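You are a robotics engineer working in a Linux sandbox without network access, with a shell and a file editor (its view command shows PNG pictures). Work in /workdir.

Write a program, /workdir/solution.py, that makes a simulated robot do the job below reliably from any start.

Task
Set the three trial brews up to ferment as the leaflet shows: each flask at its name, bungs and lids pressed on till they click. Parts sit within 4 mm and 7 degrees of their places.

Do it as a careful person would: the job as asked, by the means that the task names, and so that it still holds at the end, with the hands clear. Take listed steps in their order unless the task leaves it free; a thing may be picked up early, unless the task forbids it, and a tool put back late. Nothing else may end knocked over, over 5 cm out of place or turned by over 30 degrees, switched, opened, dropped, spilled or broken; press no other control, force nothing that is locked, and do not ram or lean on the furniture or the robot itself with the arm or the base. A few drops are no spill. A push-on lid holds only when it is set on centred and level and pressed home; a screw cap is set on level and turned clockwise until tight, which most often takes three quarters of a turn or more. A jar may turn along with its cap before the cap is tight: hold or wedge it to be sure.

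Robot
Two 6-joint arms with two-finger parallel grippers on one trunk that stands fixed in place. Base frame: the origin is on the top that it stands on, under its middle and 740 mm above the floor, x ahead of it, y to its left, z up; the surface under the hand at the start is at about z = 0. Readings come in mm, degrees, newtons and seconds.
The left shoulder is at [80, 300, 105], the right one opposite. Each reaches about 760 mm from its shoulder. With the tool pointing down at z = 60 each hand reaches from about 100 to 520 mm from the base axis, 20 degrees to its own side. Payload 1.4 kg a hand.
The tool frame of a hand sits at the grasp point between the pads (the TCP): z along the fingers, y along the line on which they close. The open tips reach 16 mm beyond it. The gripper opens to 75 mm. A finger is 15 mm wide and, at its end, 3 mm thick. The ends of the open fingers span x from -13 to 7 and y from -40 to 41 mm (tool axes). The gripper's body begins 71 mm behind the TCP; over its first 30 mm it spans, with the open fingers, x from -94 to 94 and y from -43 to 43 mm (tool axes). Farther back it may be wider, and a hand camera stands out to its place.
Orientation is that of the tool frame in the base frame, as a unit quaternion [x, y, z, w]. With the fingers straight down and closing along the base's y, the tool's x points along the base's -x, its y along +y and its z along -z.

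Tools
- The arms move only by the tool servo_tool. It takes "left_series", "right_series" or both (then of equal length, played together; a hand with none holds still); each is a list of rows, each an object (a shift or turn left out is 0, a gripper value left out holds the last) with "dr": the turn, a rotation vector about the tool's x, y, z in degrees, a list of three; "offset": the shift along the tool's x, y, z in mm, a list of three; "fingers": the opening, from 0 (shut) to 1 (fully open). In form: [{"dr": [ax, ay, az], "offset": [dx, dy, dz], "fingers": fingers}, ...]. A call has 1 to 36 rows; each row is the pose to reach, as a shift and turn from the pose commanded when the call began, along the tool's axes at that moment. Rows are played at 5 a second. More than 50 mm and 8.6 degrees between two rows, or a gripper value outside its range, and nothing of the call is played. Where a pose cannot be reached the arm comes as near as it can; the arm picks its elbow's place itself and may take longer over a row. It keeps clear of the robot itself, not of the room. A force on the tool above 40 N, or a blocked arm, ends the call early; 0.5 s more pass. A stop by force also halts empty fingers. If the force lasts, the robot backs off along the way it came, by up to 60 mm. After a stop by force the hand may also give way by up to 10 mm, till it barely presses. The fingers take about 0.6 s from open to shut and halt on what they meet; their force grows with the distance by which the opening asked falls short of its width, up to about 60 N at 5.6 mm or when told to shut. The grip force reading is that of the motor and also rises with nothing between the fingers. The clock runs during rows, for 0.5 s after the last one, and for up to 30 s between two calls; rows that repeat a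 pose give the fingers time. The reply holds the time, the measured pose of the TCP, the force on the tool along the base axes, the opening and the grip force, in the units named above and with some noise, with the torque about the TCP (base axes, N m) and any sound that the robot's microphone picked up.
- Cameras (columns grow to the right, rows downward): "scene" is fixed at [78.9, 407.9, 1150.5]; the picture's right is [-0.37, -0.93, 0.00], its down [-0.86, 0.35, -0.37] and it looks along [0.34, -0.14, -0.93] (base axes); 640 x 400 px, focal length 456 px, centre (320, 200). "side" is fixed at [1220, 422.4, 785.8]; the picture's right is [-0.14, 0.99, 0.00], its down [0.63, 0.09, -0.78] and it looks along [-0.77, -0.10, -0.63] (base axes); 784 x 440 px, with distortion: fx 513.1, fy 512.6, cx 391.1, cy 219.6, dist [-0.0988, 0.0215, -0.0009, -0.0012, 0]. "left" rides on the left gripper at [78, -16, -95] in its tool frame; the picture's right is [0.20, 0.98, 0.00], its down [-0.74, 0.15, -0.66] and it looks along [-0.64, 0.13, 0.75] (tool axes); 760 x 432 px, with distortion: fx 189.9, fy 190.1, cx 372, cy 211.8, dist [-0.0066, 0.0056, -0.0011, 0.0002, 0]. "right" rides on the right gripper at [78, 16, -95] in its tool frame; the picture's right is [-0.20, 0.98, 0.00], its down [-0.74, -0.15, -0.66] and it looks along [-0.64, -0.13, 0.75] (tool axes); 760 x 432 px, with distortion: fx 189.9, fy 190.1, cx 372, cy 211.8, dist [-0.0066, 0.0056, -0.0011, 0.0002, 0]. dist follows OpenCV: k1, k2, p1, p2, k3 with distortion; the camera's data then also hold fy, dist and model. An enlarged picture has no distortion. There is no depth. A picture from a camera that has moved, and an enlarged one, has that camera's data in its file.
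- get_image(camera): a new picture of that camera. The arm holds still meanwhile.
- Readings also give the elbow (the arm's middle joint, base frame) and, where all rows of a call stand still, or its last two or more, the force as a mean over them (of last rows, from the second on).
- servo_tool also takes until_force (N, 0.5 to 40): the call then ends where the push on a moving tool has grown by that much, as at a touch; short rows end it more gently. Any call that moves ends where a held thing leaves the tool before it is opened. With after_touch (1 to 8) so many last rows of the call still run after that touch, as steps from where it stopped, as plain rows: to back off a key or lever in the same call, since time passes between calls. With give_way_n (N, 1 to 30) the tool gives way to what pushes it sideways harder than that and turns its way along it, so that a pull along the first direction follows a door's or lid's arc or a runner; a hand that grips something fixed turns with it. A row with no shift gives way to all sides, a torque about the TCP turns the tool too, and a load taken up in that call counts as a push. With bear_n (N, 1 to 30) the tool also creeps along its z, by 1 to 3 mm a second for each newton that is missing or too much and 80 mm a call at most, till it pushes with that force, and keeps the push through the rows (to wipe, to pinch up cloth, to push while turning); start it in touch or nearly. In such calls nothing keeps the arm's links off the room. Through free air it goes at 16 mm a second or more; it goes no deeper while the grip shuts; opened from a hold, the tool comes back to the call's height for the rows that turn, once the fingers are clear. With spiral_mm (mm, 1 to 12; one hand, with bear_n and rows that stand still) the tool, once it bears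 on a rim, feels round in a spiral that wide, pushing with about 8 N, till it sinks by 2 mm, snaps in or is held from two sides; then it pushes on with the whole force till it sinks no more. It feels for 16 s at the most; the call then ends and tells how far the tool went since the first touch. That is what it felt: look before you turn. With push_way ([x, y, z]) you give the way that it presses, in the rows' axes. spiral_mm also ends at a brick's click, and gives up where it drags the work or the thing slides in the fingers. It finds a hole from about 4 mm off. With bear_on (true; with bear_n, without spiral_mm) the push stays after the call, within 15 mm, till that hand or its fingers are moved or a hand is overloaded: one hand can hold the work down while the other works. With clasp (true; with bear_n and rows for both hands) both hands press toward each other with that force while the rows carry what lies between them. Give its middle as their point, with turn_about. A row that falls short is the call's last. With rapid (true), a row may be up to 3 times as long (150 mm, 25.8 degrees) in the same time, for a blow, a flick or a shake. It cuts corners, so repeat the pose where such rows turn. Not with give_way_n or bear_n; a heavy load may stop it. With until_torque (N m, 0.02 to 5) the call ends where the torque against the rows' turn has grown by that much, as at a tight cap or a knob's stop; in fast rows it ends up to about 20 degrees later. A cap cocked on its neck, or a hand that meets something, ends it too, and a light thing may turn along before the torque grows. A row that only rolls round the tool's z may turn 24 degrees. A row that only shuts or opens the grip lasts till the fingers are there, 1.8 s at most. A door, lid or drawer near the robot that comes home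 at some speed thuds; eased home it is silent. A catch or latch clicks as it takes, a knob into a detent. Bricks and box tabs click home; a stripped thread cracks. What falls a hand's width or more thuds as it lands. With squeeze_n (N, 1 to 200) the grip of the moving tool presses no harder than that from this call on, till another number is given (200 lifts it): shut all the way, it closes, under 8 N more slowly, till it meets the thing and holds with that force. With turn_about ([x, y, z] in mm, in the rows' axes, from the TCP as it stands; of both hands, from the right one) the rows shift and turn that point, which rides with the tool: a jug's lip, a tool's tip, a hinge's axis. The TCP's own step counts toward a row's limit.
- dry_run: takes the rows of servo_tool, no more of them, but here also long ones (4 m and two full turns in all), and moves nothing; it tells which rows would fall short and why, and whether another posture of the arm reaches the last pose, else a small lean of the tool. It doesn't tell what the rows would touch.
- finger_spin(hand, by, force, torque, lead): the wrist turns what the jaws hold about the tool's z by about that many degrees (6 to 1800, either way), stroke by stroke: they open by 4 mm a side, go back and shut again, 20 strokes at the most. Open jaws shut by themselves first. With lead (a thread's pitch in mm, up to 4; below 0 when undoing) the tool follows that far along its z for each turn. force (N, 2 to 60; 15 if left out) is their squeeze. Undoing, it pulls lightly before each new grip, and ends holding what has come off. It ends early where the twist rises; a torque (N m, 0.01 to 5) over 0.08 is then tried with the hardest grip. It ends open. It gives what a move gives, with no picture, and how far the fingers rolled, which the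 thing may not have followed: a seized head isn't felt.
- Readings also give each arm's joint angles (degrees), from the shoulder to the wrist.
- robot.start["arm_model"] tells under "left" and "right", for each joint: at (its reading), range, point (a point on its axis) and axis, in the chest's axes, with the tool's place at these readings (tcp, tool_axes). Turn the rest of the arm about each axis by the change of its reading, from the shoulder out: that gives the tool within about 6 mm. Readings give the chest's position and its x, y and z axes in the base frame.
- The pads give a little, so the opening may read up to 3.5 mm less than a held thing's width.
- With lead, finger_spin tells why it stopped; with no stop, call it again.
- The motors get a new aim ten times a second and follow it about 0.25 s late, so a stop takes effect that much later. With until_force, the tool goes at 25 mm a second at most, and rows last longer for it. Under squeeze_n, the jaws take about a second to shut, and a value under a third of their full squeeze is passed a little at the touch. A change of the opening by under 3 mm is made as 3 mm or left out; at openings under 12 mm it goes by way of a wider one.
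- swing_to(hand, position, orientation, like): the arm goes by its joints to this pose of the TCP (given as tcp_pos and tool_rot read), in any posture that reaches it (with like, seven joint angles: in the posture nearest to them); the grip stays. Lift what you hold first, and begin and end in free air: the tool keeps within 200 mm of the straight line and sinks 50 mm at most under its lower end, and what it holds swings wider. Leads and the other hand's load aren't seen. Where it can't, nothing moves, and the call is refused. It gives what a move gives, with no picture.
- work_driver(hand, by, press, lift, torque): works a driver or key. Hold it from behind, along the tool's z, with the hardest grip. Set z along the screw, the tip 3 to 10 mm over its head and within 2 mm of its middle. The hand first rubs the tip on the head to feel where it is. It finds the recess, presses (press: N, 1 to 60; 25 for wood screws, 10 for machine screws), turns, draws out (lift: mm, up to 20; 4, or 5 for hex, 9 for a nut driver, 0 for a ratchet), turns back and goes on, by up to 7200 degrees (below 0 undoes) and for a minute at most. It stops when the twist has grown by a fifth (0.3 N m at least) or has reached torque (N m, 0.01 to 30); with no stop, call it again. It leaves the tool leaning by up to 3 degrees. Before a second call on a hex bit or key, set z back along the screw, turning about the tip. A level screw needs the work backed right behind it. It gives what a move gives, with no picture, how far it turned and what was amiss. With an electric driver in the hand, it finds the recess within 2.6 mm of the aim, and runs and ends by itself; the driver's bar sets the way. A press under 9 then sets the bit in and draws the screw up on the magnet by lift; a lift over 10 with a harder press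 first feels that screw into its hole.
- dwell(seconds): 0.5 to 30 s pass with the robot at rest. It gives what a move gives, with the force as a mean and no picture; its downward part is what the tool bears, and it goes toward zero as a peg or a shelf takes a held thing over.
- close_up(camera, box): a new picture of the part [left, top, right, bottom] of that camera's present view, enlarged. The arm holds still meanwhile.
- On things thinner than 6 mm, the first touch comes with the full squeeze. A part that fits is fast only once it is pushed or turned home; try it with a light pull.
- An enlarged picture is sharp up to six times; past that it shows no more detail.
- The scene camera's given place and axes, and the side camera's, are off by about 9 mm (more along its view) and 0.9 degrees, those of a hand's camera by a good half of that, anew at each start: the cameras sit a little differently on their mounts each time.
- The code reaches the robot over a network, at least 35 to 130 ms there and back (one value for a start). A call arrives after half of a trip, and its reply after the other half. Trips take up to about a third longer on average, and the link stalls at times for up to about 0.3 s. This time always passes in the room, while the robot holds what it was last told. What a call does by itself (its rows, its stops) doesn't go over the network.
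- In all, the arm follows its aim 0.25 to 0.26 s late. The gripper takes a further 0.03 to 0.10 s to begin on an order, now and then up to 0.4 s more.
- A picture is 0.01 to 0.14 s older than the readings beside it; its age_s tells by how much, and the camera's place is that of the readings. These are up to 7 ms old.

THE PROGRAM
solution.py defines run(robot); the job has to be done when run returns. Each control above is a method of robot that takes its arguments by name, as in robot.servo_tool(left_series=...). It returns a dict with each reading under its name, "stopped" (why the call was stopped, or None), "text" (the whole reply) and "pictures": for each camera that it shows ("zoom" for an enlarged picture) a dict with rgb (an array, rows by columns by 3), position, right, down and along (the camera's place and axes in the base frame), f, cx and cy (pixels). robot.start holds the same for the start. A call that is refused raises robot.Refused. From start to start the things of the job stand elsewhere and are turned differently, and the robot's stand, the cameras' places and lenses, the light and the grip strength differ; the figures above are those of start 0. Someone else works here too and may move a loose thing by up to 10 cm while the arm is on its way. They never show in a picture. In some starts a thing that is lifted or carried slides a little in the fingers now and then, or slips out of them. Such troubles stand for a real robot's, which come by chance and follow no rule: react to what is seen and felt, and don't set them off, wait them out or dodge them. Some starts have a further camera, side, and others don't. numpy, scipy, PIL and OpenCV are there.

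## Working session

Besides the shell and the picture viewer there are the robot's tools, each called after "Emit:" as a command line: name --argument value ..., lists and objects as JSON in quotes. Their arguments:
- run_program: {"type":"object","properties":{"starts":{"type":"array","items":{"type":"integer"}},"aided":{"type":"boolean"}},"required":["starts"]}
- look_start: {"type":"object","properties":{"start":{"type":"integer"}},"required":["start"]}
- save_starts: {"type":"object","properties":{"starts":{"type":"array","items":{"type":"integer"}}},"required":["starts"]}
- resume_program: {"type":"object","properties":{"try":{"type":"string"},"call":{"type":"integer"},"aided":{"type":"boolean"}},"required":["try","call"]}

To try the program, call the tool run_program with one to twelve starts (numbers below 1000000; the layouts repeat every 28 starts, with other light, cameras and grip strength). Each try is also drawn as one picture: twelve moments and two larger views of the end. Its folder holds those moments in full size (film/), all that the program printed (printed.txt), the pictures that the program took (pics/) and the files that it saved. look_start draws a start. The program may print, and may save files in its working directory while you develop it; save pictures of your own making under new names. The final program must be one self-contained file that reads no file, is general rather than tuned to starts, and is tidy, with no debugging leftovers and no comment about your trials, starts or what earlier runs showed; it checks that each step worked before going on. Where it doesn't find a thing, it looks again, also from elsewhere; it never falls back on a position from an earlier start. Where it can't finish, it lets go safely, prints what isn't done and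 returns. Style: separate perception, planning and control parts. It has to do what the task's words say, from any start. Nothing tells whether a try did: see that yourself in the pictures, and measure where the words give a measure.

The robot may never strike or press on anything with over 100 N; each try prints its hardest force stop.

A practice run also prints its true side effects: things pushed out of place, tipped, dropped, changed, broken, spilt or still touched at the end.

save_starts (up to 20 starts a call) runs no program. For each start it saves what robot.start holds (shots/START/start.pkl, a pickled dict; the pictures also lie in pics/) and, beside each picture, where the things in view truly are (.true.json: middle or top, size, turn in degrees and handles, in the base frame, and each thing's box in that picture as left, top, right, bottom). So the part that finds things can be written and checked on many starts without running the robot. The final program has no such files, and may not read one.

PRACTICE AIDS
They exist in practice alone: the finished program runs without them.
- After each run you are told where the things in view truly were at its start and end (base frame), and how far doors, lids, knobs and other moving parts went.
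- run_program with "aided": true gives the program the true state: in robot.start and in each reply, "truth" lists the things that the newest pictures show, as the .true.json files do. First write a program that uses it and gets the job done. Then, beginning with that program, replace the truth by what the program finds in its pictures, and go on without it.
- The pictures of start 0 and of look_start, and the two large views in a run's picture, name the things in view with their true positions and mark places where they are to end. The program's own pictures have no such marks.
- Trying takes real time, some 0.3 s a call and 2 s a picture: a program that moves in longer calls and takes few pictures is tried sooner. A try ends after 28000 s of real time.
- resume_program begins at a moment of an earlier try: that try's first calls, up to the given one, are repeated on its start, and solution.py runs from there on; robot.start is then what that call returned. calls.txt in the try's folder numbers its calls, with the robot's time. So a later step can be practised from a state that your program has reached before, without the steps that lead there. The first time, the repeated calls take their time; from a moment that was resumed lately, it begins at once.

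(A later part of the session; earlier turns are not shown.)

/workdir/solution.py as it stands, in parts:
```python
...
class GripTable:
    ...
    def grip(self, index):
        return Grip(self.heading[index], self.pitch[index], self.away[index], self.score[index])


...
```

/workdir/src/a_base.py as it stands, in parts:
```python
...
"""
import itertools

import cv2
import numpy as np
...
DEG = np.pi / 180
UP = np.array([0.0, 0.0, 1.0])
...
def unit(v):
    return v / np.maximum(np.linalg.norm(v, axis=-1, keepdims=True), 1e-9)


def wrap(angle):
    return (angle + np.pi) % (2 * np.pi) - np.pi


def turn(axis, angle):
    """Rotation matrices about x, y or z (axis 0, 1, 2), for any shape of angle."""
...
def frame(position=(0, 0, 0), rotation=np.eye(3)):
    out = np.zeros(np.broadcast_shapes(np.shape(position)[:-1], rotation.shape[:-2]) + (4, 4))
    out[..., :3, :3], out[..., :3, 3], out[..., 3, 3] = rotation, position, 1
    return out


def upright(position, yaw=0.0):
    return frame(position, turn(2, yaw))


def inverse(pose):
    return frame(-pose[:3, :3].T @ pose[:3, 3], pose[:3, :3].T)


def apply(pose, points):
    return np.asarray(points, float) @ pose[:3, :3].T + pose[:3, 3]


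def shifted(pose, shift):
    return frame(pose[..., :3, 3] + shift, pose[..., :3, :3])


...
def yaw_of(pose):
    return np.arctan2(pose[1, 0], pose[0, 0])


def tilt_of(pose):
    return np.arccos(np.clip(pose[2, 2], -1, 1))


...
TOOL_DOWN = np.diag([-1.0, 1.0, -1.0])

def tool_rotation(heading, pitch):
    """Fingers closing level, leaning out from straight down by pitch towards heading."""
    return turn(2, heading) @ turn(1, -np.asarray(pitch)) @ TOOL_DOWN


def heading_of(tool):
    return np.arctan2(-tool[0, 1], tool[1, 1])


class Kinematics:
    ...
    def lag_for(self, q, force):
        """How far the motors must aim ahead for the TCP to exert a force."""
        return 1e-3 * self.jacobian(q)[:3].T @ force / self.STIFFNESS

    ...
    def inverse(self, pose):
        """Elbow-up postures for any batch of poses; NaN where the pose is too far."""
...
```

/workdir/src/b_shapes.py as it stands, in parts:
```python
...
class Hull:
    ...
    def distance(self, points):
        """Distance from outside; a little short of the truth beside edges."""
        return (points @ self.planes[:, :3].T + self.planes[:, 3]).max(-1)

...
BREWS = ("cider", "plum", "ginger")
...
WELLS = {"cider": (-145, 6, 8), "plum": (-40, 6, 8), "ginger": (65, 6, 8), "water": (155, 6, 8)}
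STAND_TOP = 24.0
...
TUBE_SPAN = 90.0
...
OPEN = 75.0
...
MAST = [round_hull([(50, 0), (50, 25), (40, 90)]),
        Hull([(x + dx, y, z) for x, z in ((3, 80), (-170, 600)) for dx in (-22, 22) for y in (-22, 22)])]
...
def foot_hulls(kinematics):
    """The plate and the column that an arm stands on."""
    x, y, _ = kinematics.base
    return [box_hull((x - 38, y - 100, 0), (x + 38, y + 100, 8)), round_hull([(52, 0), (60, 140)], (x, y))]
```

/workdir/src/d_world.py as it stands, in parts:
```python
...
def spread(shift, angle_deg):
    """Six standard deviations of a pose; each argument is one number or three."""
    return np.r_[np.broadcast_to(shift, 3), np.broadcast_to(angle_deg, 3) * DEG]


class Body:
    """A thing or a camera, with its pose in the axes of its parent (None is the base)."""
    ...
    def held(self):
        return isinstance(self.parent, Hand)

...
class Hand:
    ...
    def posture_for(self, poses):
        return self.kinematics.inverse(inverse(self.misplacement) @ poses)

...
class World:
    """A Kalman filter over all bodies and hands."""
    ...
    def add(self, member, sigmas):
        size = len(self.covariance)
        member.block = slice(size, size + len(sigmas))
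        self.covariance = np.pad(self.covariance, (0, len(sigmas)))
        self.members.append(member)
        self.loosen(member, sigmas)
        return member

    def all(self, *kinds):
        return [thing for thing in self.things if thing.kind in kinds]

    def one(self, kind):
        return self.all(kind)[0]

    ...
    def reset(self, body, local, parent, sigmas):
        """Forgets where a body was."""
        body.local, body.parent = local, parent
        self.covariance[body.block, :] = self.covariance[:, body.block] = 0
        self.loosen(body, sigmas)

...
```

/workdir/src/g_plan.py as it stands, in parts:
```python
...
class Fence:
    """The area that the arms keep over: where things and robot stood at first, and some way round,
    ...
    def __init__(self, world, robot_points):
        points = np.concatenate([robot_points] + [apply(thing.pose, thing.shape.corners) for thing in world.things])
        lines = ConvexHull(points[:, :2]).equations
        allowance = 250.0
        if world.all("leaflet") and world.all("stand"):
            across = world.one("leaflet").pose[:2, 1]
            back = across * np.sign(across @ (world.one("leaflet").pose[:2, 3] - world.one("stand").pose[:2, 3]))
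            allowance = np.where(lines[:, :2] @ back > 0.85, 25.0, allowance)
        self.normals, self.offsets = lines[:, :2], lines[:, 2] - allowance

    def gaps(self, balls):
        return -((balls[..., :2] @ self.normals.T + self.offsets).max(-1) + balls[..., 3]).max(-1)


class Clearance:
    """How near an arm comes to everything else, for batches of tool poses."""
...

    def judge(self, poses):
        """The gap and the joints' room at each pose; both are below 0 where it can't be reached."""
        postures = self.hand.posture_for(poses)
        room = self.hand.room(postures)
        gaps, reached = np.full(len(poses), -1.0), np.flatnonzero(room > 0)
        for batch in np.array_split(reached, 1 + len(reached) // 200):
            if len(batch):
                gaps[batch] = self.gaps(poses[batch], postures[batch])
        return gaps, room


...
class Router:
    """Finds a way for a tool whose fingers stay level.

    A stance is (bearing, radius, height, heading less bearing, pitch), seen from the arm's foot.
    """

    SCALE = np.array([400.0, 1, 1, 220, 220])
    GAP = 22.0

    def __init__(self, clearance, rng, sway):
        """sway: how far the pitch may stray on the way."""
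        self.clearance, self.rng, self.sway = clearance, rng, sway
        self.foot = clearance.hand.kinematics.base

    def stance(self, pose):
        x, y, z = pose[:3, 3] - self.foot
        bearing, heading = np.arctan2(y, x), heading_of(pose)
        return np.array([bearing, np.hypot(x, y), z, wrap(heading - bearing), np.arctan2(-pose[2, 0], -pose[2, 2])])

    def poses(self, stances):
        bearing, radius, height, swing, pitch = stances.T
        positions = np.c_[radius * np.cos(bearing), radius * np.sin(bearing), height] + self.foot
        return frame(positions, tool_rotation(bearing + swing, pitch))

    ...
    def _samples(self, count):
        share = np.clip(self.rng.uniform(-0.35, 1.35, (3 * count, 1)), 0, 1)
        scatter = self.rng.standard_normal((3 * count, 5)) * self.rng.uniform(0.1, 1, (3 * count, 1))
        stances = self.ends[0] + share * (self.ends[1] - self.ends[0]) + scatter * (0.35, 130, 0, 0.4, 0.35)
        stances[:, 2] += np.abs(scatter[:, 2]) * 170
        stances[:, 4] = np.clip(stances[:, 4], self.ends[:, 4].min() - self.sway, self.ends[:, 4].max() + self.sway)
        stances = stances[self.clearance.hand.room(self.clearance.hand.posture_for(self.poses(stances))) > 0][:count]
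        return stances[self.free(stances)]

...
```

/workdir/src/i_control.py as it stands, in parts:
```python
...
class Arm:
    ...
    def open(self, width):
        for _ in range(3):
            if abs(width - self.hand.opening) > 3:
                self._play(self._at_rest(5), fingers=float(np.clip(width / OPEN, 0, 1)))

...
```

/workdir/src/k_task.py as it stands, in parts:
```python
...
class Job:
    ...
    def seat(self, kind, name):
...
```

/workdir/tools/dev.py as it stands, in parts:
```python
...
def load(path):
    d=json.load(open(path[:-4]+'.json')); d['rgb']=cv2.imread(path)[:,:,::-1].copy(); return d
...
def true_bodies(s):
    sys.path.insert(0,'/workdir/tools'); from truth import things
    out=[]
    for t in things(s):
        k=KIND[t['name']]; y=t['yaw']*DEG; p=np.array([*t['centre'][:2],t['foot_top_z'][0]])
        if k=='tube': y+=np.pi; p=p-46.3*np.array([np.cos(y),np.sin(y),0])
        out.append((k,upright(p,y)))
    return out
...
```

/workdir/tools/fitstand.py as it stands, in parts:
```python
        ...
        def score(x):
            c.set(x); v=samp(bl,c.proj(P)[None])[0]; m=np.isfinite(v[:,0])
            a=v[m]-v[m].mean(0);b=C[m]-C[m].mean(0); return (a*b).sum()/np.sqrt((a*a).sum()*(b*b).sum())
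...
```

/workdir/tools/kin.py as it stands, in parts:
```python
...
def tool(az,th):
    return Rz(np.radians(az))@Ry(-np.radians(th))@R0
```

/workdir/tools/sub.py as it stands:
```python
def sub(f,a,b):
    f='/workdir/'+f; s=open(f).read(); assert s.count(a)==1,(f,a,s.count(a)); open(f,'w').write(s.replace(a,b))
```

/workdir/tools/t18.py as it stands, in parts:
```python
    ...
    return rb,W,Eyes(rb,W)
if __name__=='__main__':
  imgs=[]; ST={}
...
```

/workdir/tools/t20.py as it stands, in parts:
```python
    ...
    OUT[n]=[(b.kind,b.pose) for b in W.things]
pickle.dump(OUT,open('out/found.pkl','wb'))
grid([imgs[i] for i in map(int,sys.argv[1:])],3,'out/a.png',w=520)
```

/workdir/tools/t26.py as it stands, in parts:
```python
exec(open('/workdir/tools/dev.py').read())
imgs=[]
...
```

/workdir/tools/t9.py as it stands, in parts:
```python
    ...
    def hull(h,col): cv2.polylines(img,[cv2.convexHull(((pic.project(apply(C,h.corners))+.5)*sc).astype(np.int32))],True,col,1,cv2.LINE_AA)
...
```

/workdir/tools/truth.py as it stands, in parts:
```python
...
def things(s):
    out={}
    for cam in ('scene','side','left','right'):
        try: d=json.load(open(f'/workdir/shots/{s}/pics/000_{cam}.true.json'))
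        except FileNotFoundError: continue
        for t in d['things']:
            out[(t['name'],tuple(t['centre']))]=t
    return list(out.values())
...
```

```bash
cd /workdir && grep -E "shut" runs/022_start0/log.txt
python3 - <<'EOF'
exec(open('tools/sub.py').read())
sub('src/a_base.py','''def tool_rotation(heading, pitch):
    """Fingers closing level, leaning out from straight down by pitch towards heading."""
    return turn(2, heading) @ turn(1, -np.asarray(pitch)) @ TOOL_DOWN


def heading_of(tool):
    return np.arctan2(-tool[0, 1], tool[1, 1])
''','''def tool_rotation(heading, pitch, bank=0.0):
    """A tool that leans from straight down by pitch towards heading, its closing line off level by bank."""
    return turn(2, heading) @ turn(0, bank) @ turn(1, -np.asarray(pitch)) @ TOOL_DOWN


def tool_angles(tool):
    """Heading, pitch and bank, for any batch of tool poses."""
    return (np.arctan2(-tool[..., 0, 1], tool[..., 1, 1]), np.arctan2(-tool[..., 2, 0], -tool[..., 2, 2]),
            np.arcsin(np.clip(tool[..., 2, 1], -1, 1)))
''')
sub('src/a_base.py','''import itertools
''','''import itertools
import re
''')
sub('src/g_plan.py','''    """Finds a way for a tool whose fingers stay level.

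    A stance is (bearing, radius, height, heading less bearing, pitch), seen from the arm's foot.
    """

    SCALE = np.array([400.0, 1, 1, 220, 220])''','''    """Finds a way for a tool that stays about as level as it is at the way's ends.

    A stance is (bearing, radius, height, heading less bearing, pitch, bank), seen from the arm's foot.
    """

    SCALE = np.array([400.0, 1, 1, 220, 220, 220])''')
sub('src/g_plan.py','''        bearing, heading = np.arctan2(y, x), heading_of(pose)
        return np.array([bearing, np.hypot(x, y), z, wrap(heading - bearing), np.arctan2(-pose[2, 0], -pose[2, 2])])''','''        bearing, (heading, pitch, bank) = np.arctan2(y, x), tool_angles(pose)
        return np.array([bearing, np.hypot(x, y), z, wrap(heading - bearing), pitch, bank])''')
sub('src/g_plan.py','swing, pitch = stances.T','swing, pitch, bank = stances.T')
sub('src/g_plan.py','tool_rotation(bearing + swing, pitch))','tool_rotation(bearing + swing, pitch, bank))')
sub('src/g_plan.py','standard_normal((3 * count, 5))','standard_normal((3 * count, 6))')
sub('src/g_plan.py','scatter * (0.35, 130, 0, 0.4, 0.35)','scatter * (0.35, 130, 0, 0.4, 0.35, 0)')
sub('src/g_plan.py','''    def judge(self, poses):
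        """The gap and the joints' room at each pose; both are below 0 where it can't be reached."""
        postures = self.hand.posture_for(poses)
        room = self.hand.room(postures)
''','''    def judge(self, poses, push=0.0):
        """The gap and the joints' room at each pose; both are below 0 where it can't be reached.

        push: a downward force for which the motors must be able to aim ahead.
        """
        postures = self.hand.posture_for(poses)
        room = self.hand.room(postures)
        for k in np.flatnonzero((room > 0) & (push > 0)):
            aim = postures[k] + self.hand.kinematics.lag_for(postures[k], -push * UP)
            room[k] = min(room[k], self.hand.room(aim) + 2 * DEG)
''')
sub('src/g_plan.py','''        lines = ConvexHull(points[:, :2]).equations
        allowance = 250.0''','''        self.lines = lines = ConvexHull(points[:, :2]).equations
        allowance = 250.0''')
sub('src/g_plan.py','''    def gaps(self, balls):
        return -((balls''','''    def on_bench(self, points):
        """Whether there is surely bench under each point."""
        return (points[:, :2] @ self.lines[:, :2].T + self.lines[:, 2]).max(1) < -30

    def gaps(self, balls):
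        return -((balls''')
EOF
cat > src/h_grips.py <<'EOF'
# ======================================================================================
# PLANNING: where things go, and how they are gripped on the way there
# ======================================================================================

HEADINGS = np.arange(48) * 7.5 * DEG


class Hold:
    """How a round thing is held. Its tools are poses in the thing's axes; those of a row differ only
    by a turn about the thing's axis, so the thing can be taken with one and left with another."""

    def __init__(self, height, depth, width, squeeze, weight=0.0):
        """height: of the point on its axis that lies depth beyond the TCP; squeeze and weight in N."""
        self.height, self.depth, self.width, self.squeeze, self.weight = height, depth, width, squeeze, weight
        self.opening = min(width + 26, OPEN)

    def tools(self):
        rotations = tool_rotation(HEADINGS, np.arange(15, 101, 5)[:, None] * DEG)
        return frame(self.height * UP - self.depth * rotations[..., 2], rotations)

    def tools_like(self, tool):
        return upright((0, 0, 0), HEADINGS)[None] @ tool


class TubeHold(Hold):
    """The tube is held across its level part, where it can't swing round."""

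    def tools(self):
        angles = itertools.product((0, 180), range(-15, 61, 5), range(-75, 76, 5))
        rotations = tool_rotation(*(np.array(list(angles)).T * DEG))
        return frame((TUBE_SPAN / 2, 0, self.height) - self.depth * rotations[..., 2], rotations)[:, None]

    def tools_like(self, tool):
        return tool[None, None]


HOLDS = {
    **{name: Hold(143, 0, 36, 50, weight=5.6) for name in BREWS},
    "water": Hold(108, 0, 52, 40, weight=2.0),
    "bung": Hold(30.5, 6, 38, 45),
    "cup": Hold(62, 0, 34, 20),
    "float": Hold(28, 6, 21, 20),
    "lid": Hold(14.5, 6, 42.6, 35),
    "tube": TubeHold(161, 4, 9.6, 35),
}


class Seat:
    """A place for a thing, in the axes of its base (None is the bench). Heights count from that place."""

    def __init__(self, base, position, mouth=0.0, rest=0.0, press=0.0, play=3.0):
        """mouth: the height at which the thing begins to go in; rest: the height down to which it is
        carried; press: about the force in N at which it clicks; play: how far it can sit off centre."""
        self.base, self.local = base, upright(position)
        self.bases = [base] if base else []
        self.mouths = [(mouth, np.zeros(3))]          # each with the point of the thing that goes in there
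        self.rest, self.press, self.play = rest, press, play
        self.drop = 0.0 if press else rest
        self.hover = mouth + (18.0 if base else 30.0)

    @property
    def pose(self):
        return self.local if self.base is None else self.base.pose @ self.local

    def offset(self, thing, point=(0, 0, 0)):
        """Where a point of the thing is, counted from where it is to be."""
        return apply(inverse(self.pose) @ thing.pose, point) - point

    def holds(self, thing):
        """Whether the thing sits here, as nearly as a camera can tell."""
        x, y, z = self.offset(thing, self.mouths[-1][1])
        return np.hypot(x, y) < self.play + 3.5 and abs(z) < 3 and tilt_of(thing.pose) < 6 * DEG


class TubeSeat(Seat):
    """The tube's long leg goes into the jar's lid, and then its short leg into a bung."""

    COLLAR = np.array([TUBE_SPAN, 0, 116])

    def __init__(self, bung, jar):
        super().__init__(bung, (0, 0, bung.shape.height), mouth=64, play=0.5)
        self.jar, self.bases = jar, [bung, jar]
        self.mouths.append((20.0, np.array([TUBE_SPAN, 0, 96])))

    @property
    def pose(self):
        mouth = super().pose[:3, 3]
        x, y, _ = mouth - apply(self.jar.pose, self.jar.shape.height * UP)
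        return upright(mouth, np.arctan2(y, x)) @ frame(-self.COLLAR)


def well_seat(stand, name):
    return Seat(stand, WELLS[name], mouth=STAND_TOP - WELLS[name][2], play=2.0)


def bung_seat(flask):
    return Seat(flask, (0, 0, 139), mouth=16, rest=12, press=28, play=0.5)


def cup_seat(bung):
    return Seat(bung, (0, 0, 6), mouth=22, play=0.4)


def float_seat(cup):
    return Seat(cup, (0, 0, 35), mouth=49, rest=37)


def lid_seat(cup):
    return Seat(cup, (0, 0, 76), mouth=8, rest=1, press=21, play=0.5)


class Grip:
    """A pose of the tool in a thing's axes, and the shift between there and free air."""

    def __init__(self, tool, away):
        self.tool, self.away = tool, away


class GripTable:
    """Grips of one hand on a thing at some pose, scored from 0 to 1; below 0 where they can't be had."""

    LEAST_GAP, LEAST_ROOM = 5.0, 2.5 * DEG

    def __init__(self, world, hand, thing, tools, pose, rise, close=(), push=0.0):
        """rise: how far the thing must go straight up from there; close: what the fingertips may come up
        to; push: the force with which the thing is pressed down."""
        self.tools, hold, poses = tools, HOLDS[thing.kind], pose @ tools
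        heading, pitch, bank = tool_angles(poses)
        x, y, _ = pose[:3, 3] - hand.kinematics.base
        standing = Clearance(world, hand, hold.opening, {thing: pose}, (thing, *close))
        lifted = Clearance(world, hand, hold.width, {thing: None}, close)
        merit = self._merit(lifted, shifted(poses, rise * UP), np.abs(wrap(heading - np.arctan2(y, x))) < 135 * DEG)
        merit = np.minimum(merit, self._merit(standing, poses, merit >= 0, push))
        plane = turn(2, heading) @ turn(0, bank)
        aways = np.array([-46 * poses[..., :3, 2], plane @ (-5, 0, 45), plane @ (-55, 0, 8)])
        merits = np.array([self._merit(standing, shifted(poses, away), merit >= 0) - 0.02 * k
                           for k, away in enumerate(aways[:1] if thing.kind == "tube" else aways)])
        self.away = np.take_along_axis(aways, merits.argmax(0)[None, ..., None], 0)[0]
        merit = np.minimum(merit, merits.max(0))
        swing, roll = np.abs(np.nan_to_num(hand.posture_for(poses)[..., 4:])).transpose(2, 0, 1)
        lean = np.arccos(np.clip(-poses[..., 2, 2], -1, 1))
        comfort = 1 - 0.15 * swing - 0.1 * roll - 0.3 * np.abs(lean - 35 * DEG)
        self.score = np.where(merit >= 0, (0.2 + 0.8 * merit) * comfort, -1)

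    def _merit(self, clearance, poses, wanted, push=0.0):
        merit = np.full(wanted.shape, -1.0)
        gaps, room = clearance.judge(poses[wanted], push)
        merit[wanted] = np.minimum(np.minimum((gaps - self.LEAST_GAP) / 15, (room - self.LEAST_ROOM) / (7 * DEG)), 1)
        return merit

    def best(self, row=0):
        index = row, self.score[row].argmax()
        return Grip(self.tools[index], self.away[index])


class Transfer:
    """The best grip for one hand to take a thing, such that it can also set it on a seat."""

    def __init__(self, hand, thing, seat, taking, leaving):
        self.hand, self.thing, self.seat = hand, thing, seat
        worse, better = np.sort([taking.score.max(1), leaving.score.max(1)], axis=0)
        scores = worse + 0.2 * worse.clip(0) * better
        self.score, self.grip = scores.max(), taking.best(scores.argmax())


class Planner:
    """Chooses hands and grips, and places on the bench for a change of grip."""

    GOOD = 0.35
    REACH = 380.0          # from an arm's foot to where it works best

    def __init__(self, world):
        self.world = world

    @staticmethod
    def rise(thing):
        """How far a thing must be lifted to be clear of what it stands in."""
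        return {"cup": 40.0, "tube": 80.0}.get(thing.kind, 30.0 if thing.parent is None else 40.0)

    def taking(self, hand, thing, pose=None):
        pose = thing.pose if pose is None else pose
        return GripTable(self.world, hand, thing, HOLDS[thing.kind].tools(), pose, self.rise(thing))

    def leaving(self, hand, thing, seat):
        hold = HOLDS[thing.kind]
        tools = hold.tools_like(inverse(thing.local)) if thing.parent is hand else hold.tools()
        return GripTable(self.world, hand, thing, tools, shifted(seat.pose, seat.drop * UP), seat.hover - seat.drop,
                         seat.bases[:1], seat.press)

    def direct(self, things, seat):
        """The best transfer of any of these like things to a seat; None if there is none."""
        transfers = []
        for hand in self.world.hands.values():
            leaving = self.leaving(hand, things[0], seat)
            if leaving.score.max() >= 0:
                transfers += [Transfer(hand, thing, seat, self.taking(hand, thing), leaving) for thing in things]
            if any(transfer.score > self.GOOD for transfer in transfers):
                break
        return max((t for t in transfers if t.score >= 0), key=lambda transfer: transfer.score, default=None)

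    def bench_seats(self, thing, hands):
        """Free places on the bench for a thing, those first that suit these hands best."""
        spots = np.array(list(itertools.product(range(100, 750, 45), range(-450, 750, 45), [2.0])))
        hulls = MAST + [hull for hand in self.world.hands.values() for hull in foot_hulls(hand.kinematics)]
        hulls += [hull for other in self.world.things if not other.held for hull in other.hulls()]
        gaps = np.min([hull.distance(spots) for hull in hulls], axis=0) - np.abs(thing.shape.corners[:, :2]).max()
        strain = np.max([np.abs(np.linalg.norm(spots - hand.kinematics.base, axis=1) - self.REACH)
                         for hand in hands], axis=0) + 2 * np.maximum(70 - gaps, 0)
        free = self.world.fence.on_bench(spots) & (gaps > 25)
        return [Seat(None, (*spots[k, :2], 0), play=10) for k in np.argsort(strain) if free[k]]

    def ferry(self, thing, seat):
        """The best transfer to a place on the bench from which the thing can go on to its seat."""
        hands, best, best_score = self.world.hands.values(), None, 0.0
        takings = {hand: self.taking(hand, thing) for hand in hands}
        leavings = {hand: self.leaving(hand, thing, seat) for hand in hands}
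        for giver, taker in itertools.product(hands, hands):
            if takings[giver].score.max() < 0 or leavings[taker].score.max() < 0:
                continue
            for via in self.bench_seats(thing, (giver, taker))[:12]:
                first = Transfer(giver, thing, via, takings[giver], self.leaving(giver, thing, via))
                if first.score > best_score:
                    second = Transfer(taker, thing, seat, self.taking(taker, thing, via.pose), leavings[taker])
                    if min(first.score, second.score) > best_score:
                        best, best_score = first, min(first.score, second.score)
                if best_score > self.GOOD:
                    return best
        return best


EOF
cat > tools/t22.py <<'EOF'
exec(open('/workdir/tools/dev.py').read())
FOUND=pickle.load(open('out/found.pkl','rb'))
def world(n):
    W=World(); B=true_bodies(n); kinds=[k for k,_ in B]
    if 'holder' not in kinds:
        c=[T for k,T in B if k=='cup']; tb=[T for k,T in B if k=='tube'][0]; c.sort(key=lambda T:-np.linalg.norm(T[:2,3]-tb[:2,3])); d=unit(c[1][:3,3]-c[0][:3,3])
        B.append(('holder',upright((c[1][:3,3]+5*d)*(1,1,0),np.arctan2(d[1],d[0]))))
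    if 'leaflet' not in kinds:
        L=[T for k,T in FOUND[n] if k=='leaflet']
        if L: B.append(('leaflet',upright(L[0][:3,3]*(1,1,0),yaw_of(L[0]))))
    for k,T in B: W.things.append(W.add(Body(k,T),spread(1,1)))
    for side,h in W.hands.items(): h.errors[:]=0; h.read=h.command=np.radians([75,-5,-25,-5,0,0])
    W.hands['right'].read=W.hands['right'].command=np.radians([-60 if n!=27 else -170,-5,-25,-5,0,0])
    W.fence=Fence(W,np.concatenate([h.corners for hand in W.hands.values() for h in foot_hulls(hand.kinematics)]))
    return W
def put(W,thing,seat): W.reset(thing,seat.pose if seat.base is None else inverse(seat.base.pose)@seat.pose,seat.base,spread(1,1))
if __name__=='__main__':
  for n in map(int,sys.argv[1:]):
    W=world(n); P=Planner(W); t=time.time(); line=f'{n:2d}'
    def tag(T):
        h,p,b=np.degrees(tool_angles(T.grip.tool))
        return f"{'R' if T.hand.side=='right' else ''}{T.score*100:.0f}/{p:.0f}"+(f'/h{h:.0f}b{b:.0f}' if T.thing.kind=='tube' else '')
    def do(things,seat):
        global line
        T=P.direct(things,seat); line+=f' {things[0].kind[:2]}:'
        if T is None:
            F=next(filter(None,(P.ferry(th,seat) for th in things)),None)
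            if F: line+='F'+tag(F)+'>'; put(W,F.thing,F.seat); T=P.direct([F.thing],seat)
        if T is None: line+='NONE'; th=things[0]
        else: line+=tag(T); th=T.thing
        put(W,th,seat); return th
    free=lambda k:[b for b in W.all(k) if b.parent is None]
    for v in ('water','ginger','plum','cider'): do(W.all(v),well_seat(W.one('stand'),v))
    bu={v:do(free('bung'),bung_seat(W.one(v))) for v in BREWS[::-1]}
    cu={v:do(free('cup'),cup_seat(bu[v])) for v in ('plum','cider')}
    for v in cu: do(free('float'),float_seat(cu[v]))
    for v in cu: do(free('lid'),lid_seat(cu[v]))
    do(W.all('tube'),TubeSeat(bu['ginger'],W.one('water')))
    print(line,round(time.time()-t),flush=True)
EOF
export OMP_NUM_THREADS=1 OPENBLAS_NUM_THREADS=1; (python3 tools/t22.py $(seq 0 2 27) > out/p0.txt 2>&1 &  python3 tools/t22.py $(seq 1 2 27) > out/p1.txt 2>&1; wait); sort -n out/p0.txt out/p1.txt
```

```text
 [185] shut 29.4 32.0
 0 wa:115/40 gi:90/65 pl:93/60 ci:118/35 bu:119/35 bu:118/35 bu:95/35 cu:114/35 cu:111/45 fl:112/40 fl:105/45 li:118/35 li:69/45 tu:84/25/h-0b-55 16
 1 wa:117/35 gi:112/35 pl:114/30 ci:118/35 bu:119/35 bu:113/35 bu:105/35 cu:97/35 cu:117/35 fl:103/45 fl:101/35 li:66/45 li:106/40 tu:R79/60/h-0b15 16
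 2 wa:69/60 gi:54/85 pl:115/40 ci:115/40 bu:103/35 bu:101/25 bu:67/25 cu:94/35 cu:89/40 fl:104/35 fl:47/40 li:118/35 li:109/35 tu:77/35/h-0b-40 17
 3 wa:119/35 gi:36/95 pl:75/80 ci:111/45 bu:119/35 bu:118/35 bu:115/35 cu:93/35 cu:94/50 fl:103/35 fl:FR60/50>115/40 li:117/35 li:99/40 tu:97/25/h-0b-35 20
 4 wa:108/50 gi:105/55 pl:71/85 ci:118/35 bu:118/35 bu:113/35 bu:112/35 cu:82/45 cu:85/45 fl:119/35 fl:83/45 li:110/35 li:94/40 tu:88/40/h-0b-25 16
 5 wa:119/35 gi:94/60 pl:94/65 ci:119/35 bu:114/40 bu:110/35 bu:113/35 cu:97/35 cu:99/50 fl:105/35 fl:35/35 li:105/40 li:102/35 tu:81/25/h-0b-45 17
 6 wa:115/40 gi:92/70 pl:90/70 ci:119/35 bu:120/35 bu:115/35 bu:113/35 cu:95/35 cu:90/40 fl:120/35 fl:87/40 li:119/35 li:102/35 tu:74/35/h-0b-40 18
 7 wa:111/45 gi:79/85 pl:75/80 ci:111/45 bu:119/35 bu:118/35 bu:89/35 cu:98/35 cu:115/40 fl:108/35 fl:38/45 li:119/35 li:88/40 tu:95/25/h-0b-40 17
 8 wa:119/35 gi:76/75 pl:84/65 ci:114/40 bu:120/35 bu:117/35 bu:94/35 cu:93/35 cu:92/45 fl:103/35 fl:76/45 li:118/35 li:93/40 tu:88/35/h-0b-40 17
 9 wa:112/45 gi:81/75 pl:73/80 ci:110/45 bu:118/35 bu:116/35 bu:119/35 cu:94/35 cu:95/50 fl:100/40 fl:64/50 li:119/35 li:62/45 tu:94/35/h-0b-30 17
10 wa:108/50 gi:50/95 pl:71/85 ci:110/45 bu:120/35 bu:118/35 bu:93/35 cu:105/35 cu:106/45 fl:107/40 fl:94/45 li:119/35 li:66/45 tu:90/30/h-0b-45 17
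11 wa:119/35 gi:119/35 pl:119/35 ci:119/35 bu:119/35 bu:109/35 bu:92/20 cu:116/35 cu:113/40 fl:111/40 fl:112/35 li:95/40 li:115/40 tu:R98/45/h-0b-25 18
12 wa:118/35 gi:47/95 pl:85/70 ci:111/45 bu:118/35 bu:106/35 bu:118/35 cu:108/45 cu:111/45 fl:113/35 fl:98/45 li:91/35 li:84/40 tu:96/20/h-0b-40 18
13 wa:119/35 gi:82/70 pl:92/65 ci:116/40 bu:119/35 bu:118/35 bu:82/30 cu:90/40 cu:92/45 fl:104/35 fl:82/40 li:118/35 li:115/40 tu:73/40/h-0b-40 17
14 wa:108/50 gi:NONE pl:111/45 ci:119/35 bu:119/35 bu:118/35 bu:109/40 cu:92/35 cu:115/40 fl:110/35 fl:80/45 li:114/35 li:100/40 tu:98/25/h-0b-30 19
15 wa:111/45 gi:74/80 pl:80/80 ci:115/40 bu:120/35 bu:107/35 bu:70/40 cu:81/30 cu:84/45 fl:119/35 fl:107/40 li:118/35 li:95/40 tu:71/45/h-0b-35 16
16 wa:119/35 gi:83/75 pl:81/75 ci:112/45 bu:119/35 bu:119/35 bu:109/35 cu:98/35 cu:115/40 fl:115/40 fl:98/45 li:107/35 li:55/40 tu:93/25/h-0b-40 18
17 wa:107/50 gi:86/75 pl:69/90 ci:89/55 bu:120/35 bu:108/30 bu:119/35 cu:87/40 cu:88/50 fl:113/40 fl:80/45 li:118/35 li:67/45 tu:90/40/h-0b-20 16
18 wa:104/55 gi:75/70 pl:93/60 ci:115/40 bu:115/35 bu:120/35 bu:109/35 cu:81/30 cu:83/60 fl:42/35 fl:FR74/45>115/40 li:110/35 li:80/40 tu:80/40/h-0b-30 19
19 wa:115/40 gi:100/60 pl:80/75 ci:112/45 bu:119/35 bu:119/35 bu:95/35 cu:115/40 cu:112/45 fl:100/45 fl:FR39/50>116/40 li:102/35 li:79/40 tu:99/20/h-0b-35 20
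20 wa:80/60 gi:116/40 pl:81/85 ci:100/50 bu:119/35 bu:119/35 bu:84/30 cu:103/35 cu:104/45 fl:115/35 fl:F48/25>115/40 li:103/35 li:85/40 tu:86/20/h-0b-45 20
21 wa:115/40 gi:109/45 pl:95/60 ci:119/35 bu:119/35 bu:119/35 bu:118/35 cu:92/35 cu:87/40 fl:110/35 fl:100/40 li:103/35 li:97/40 tu:80/35/h-0b-35 18
22 wa:101/45 gi:76/70 pl:82/75 ci:119/35 bu:119/35 bu:93/35 bu:54/35 cu:81/35 cu:114/40 fl:106/35 fl:85/45 li:119/35 li:99/40 tu:89/30/h-0b-35 17
23 wa:68/60 gi:94/60 pl:115/40 ci:119/35 bu:118/35 bu:119/35 bu:117/35 cu:98/35 cu:96/55 fl:113/35 fl:88/35 li:102/35 li:100/35 tu:71/30/h-0b-50 18
24 wa:119/35 gi:75/70 pl:81/65 ci:117/35 bu:119/35 bu:101/35 bu:89/35 cu:107/40 cu:106/45 fl:115/35 fl:106/40 li:119/35 li:104/40 tu:95/30/h-0b-40 16
25 wa:115/40 gi:111/45 pl:93/60 ci:119/35 bu:118/35 bu:96/40 bu:91/35 cu:97/35 cu:97/45 fl:116/35 fl:64/45 li:119/35 li:97/40 tu:88/25/h-0b-45 18
26 wa:119/35 gi:77/80 pl:85/70 ci:111/45 bu:99/25 bu:118/35 bu:99/35 cu:103/35 cu:105/45 fl:102/40 fl:76/45 li:112/35 li:FR35/45>77/45 tu:102/20/h-0b-30 20
27 wa:105/55 gi:82/85 pl:NONE ci:79/65 bu:106/30 bu:115/35 bu:F34/15>111/45 cu:75/40 cu:76/50 fl:109/40 fl:NONE li:98/40 li:NONE tu:96/40/h-0b-15 71
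```

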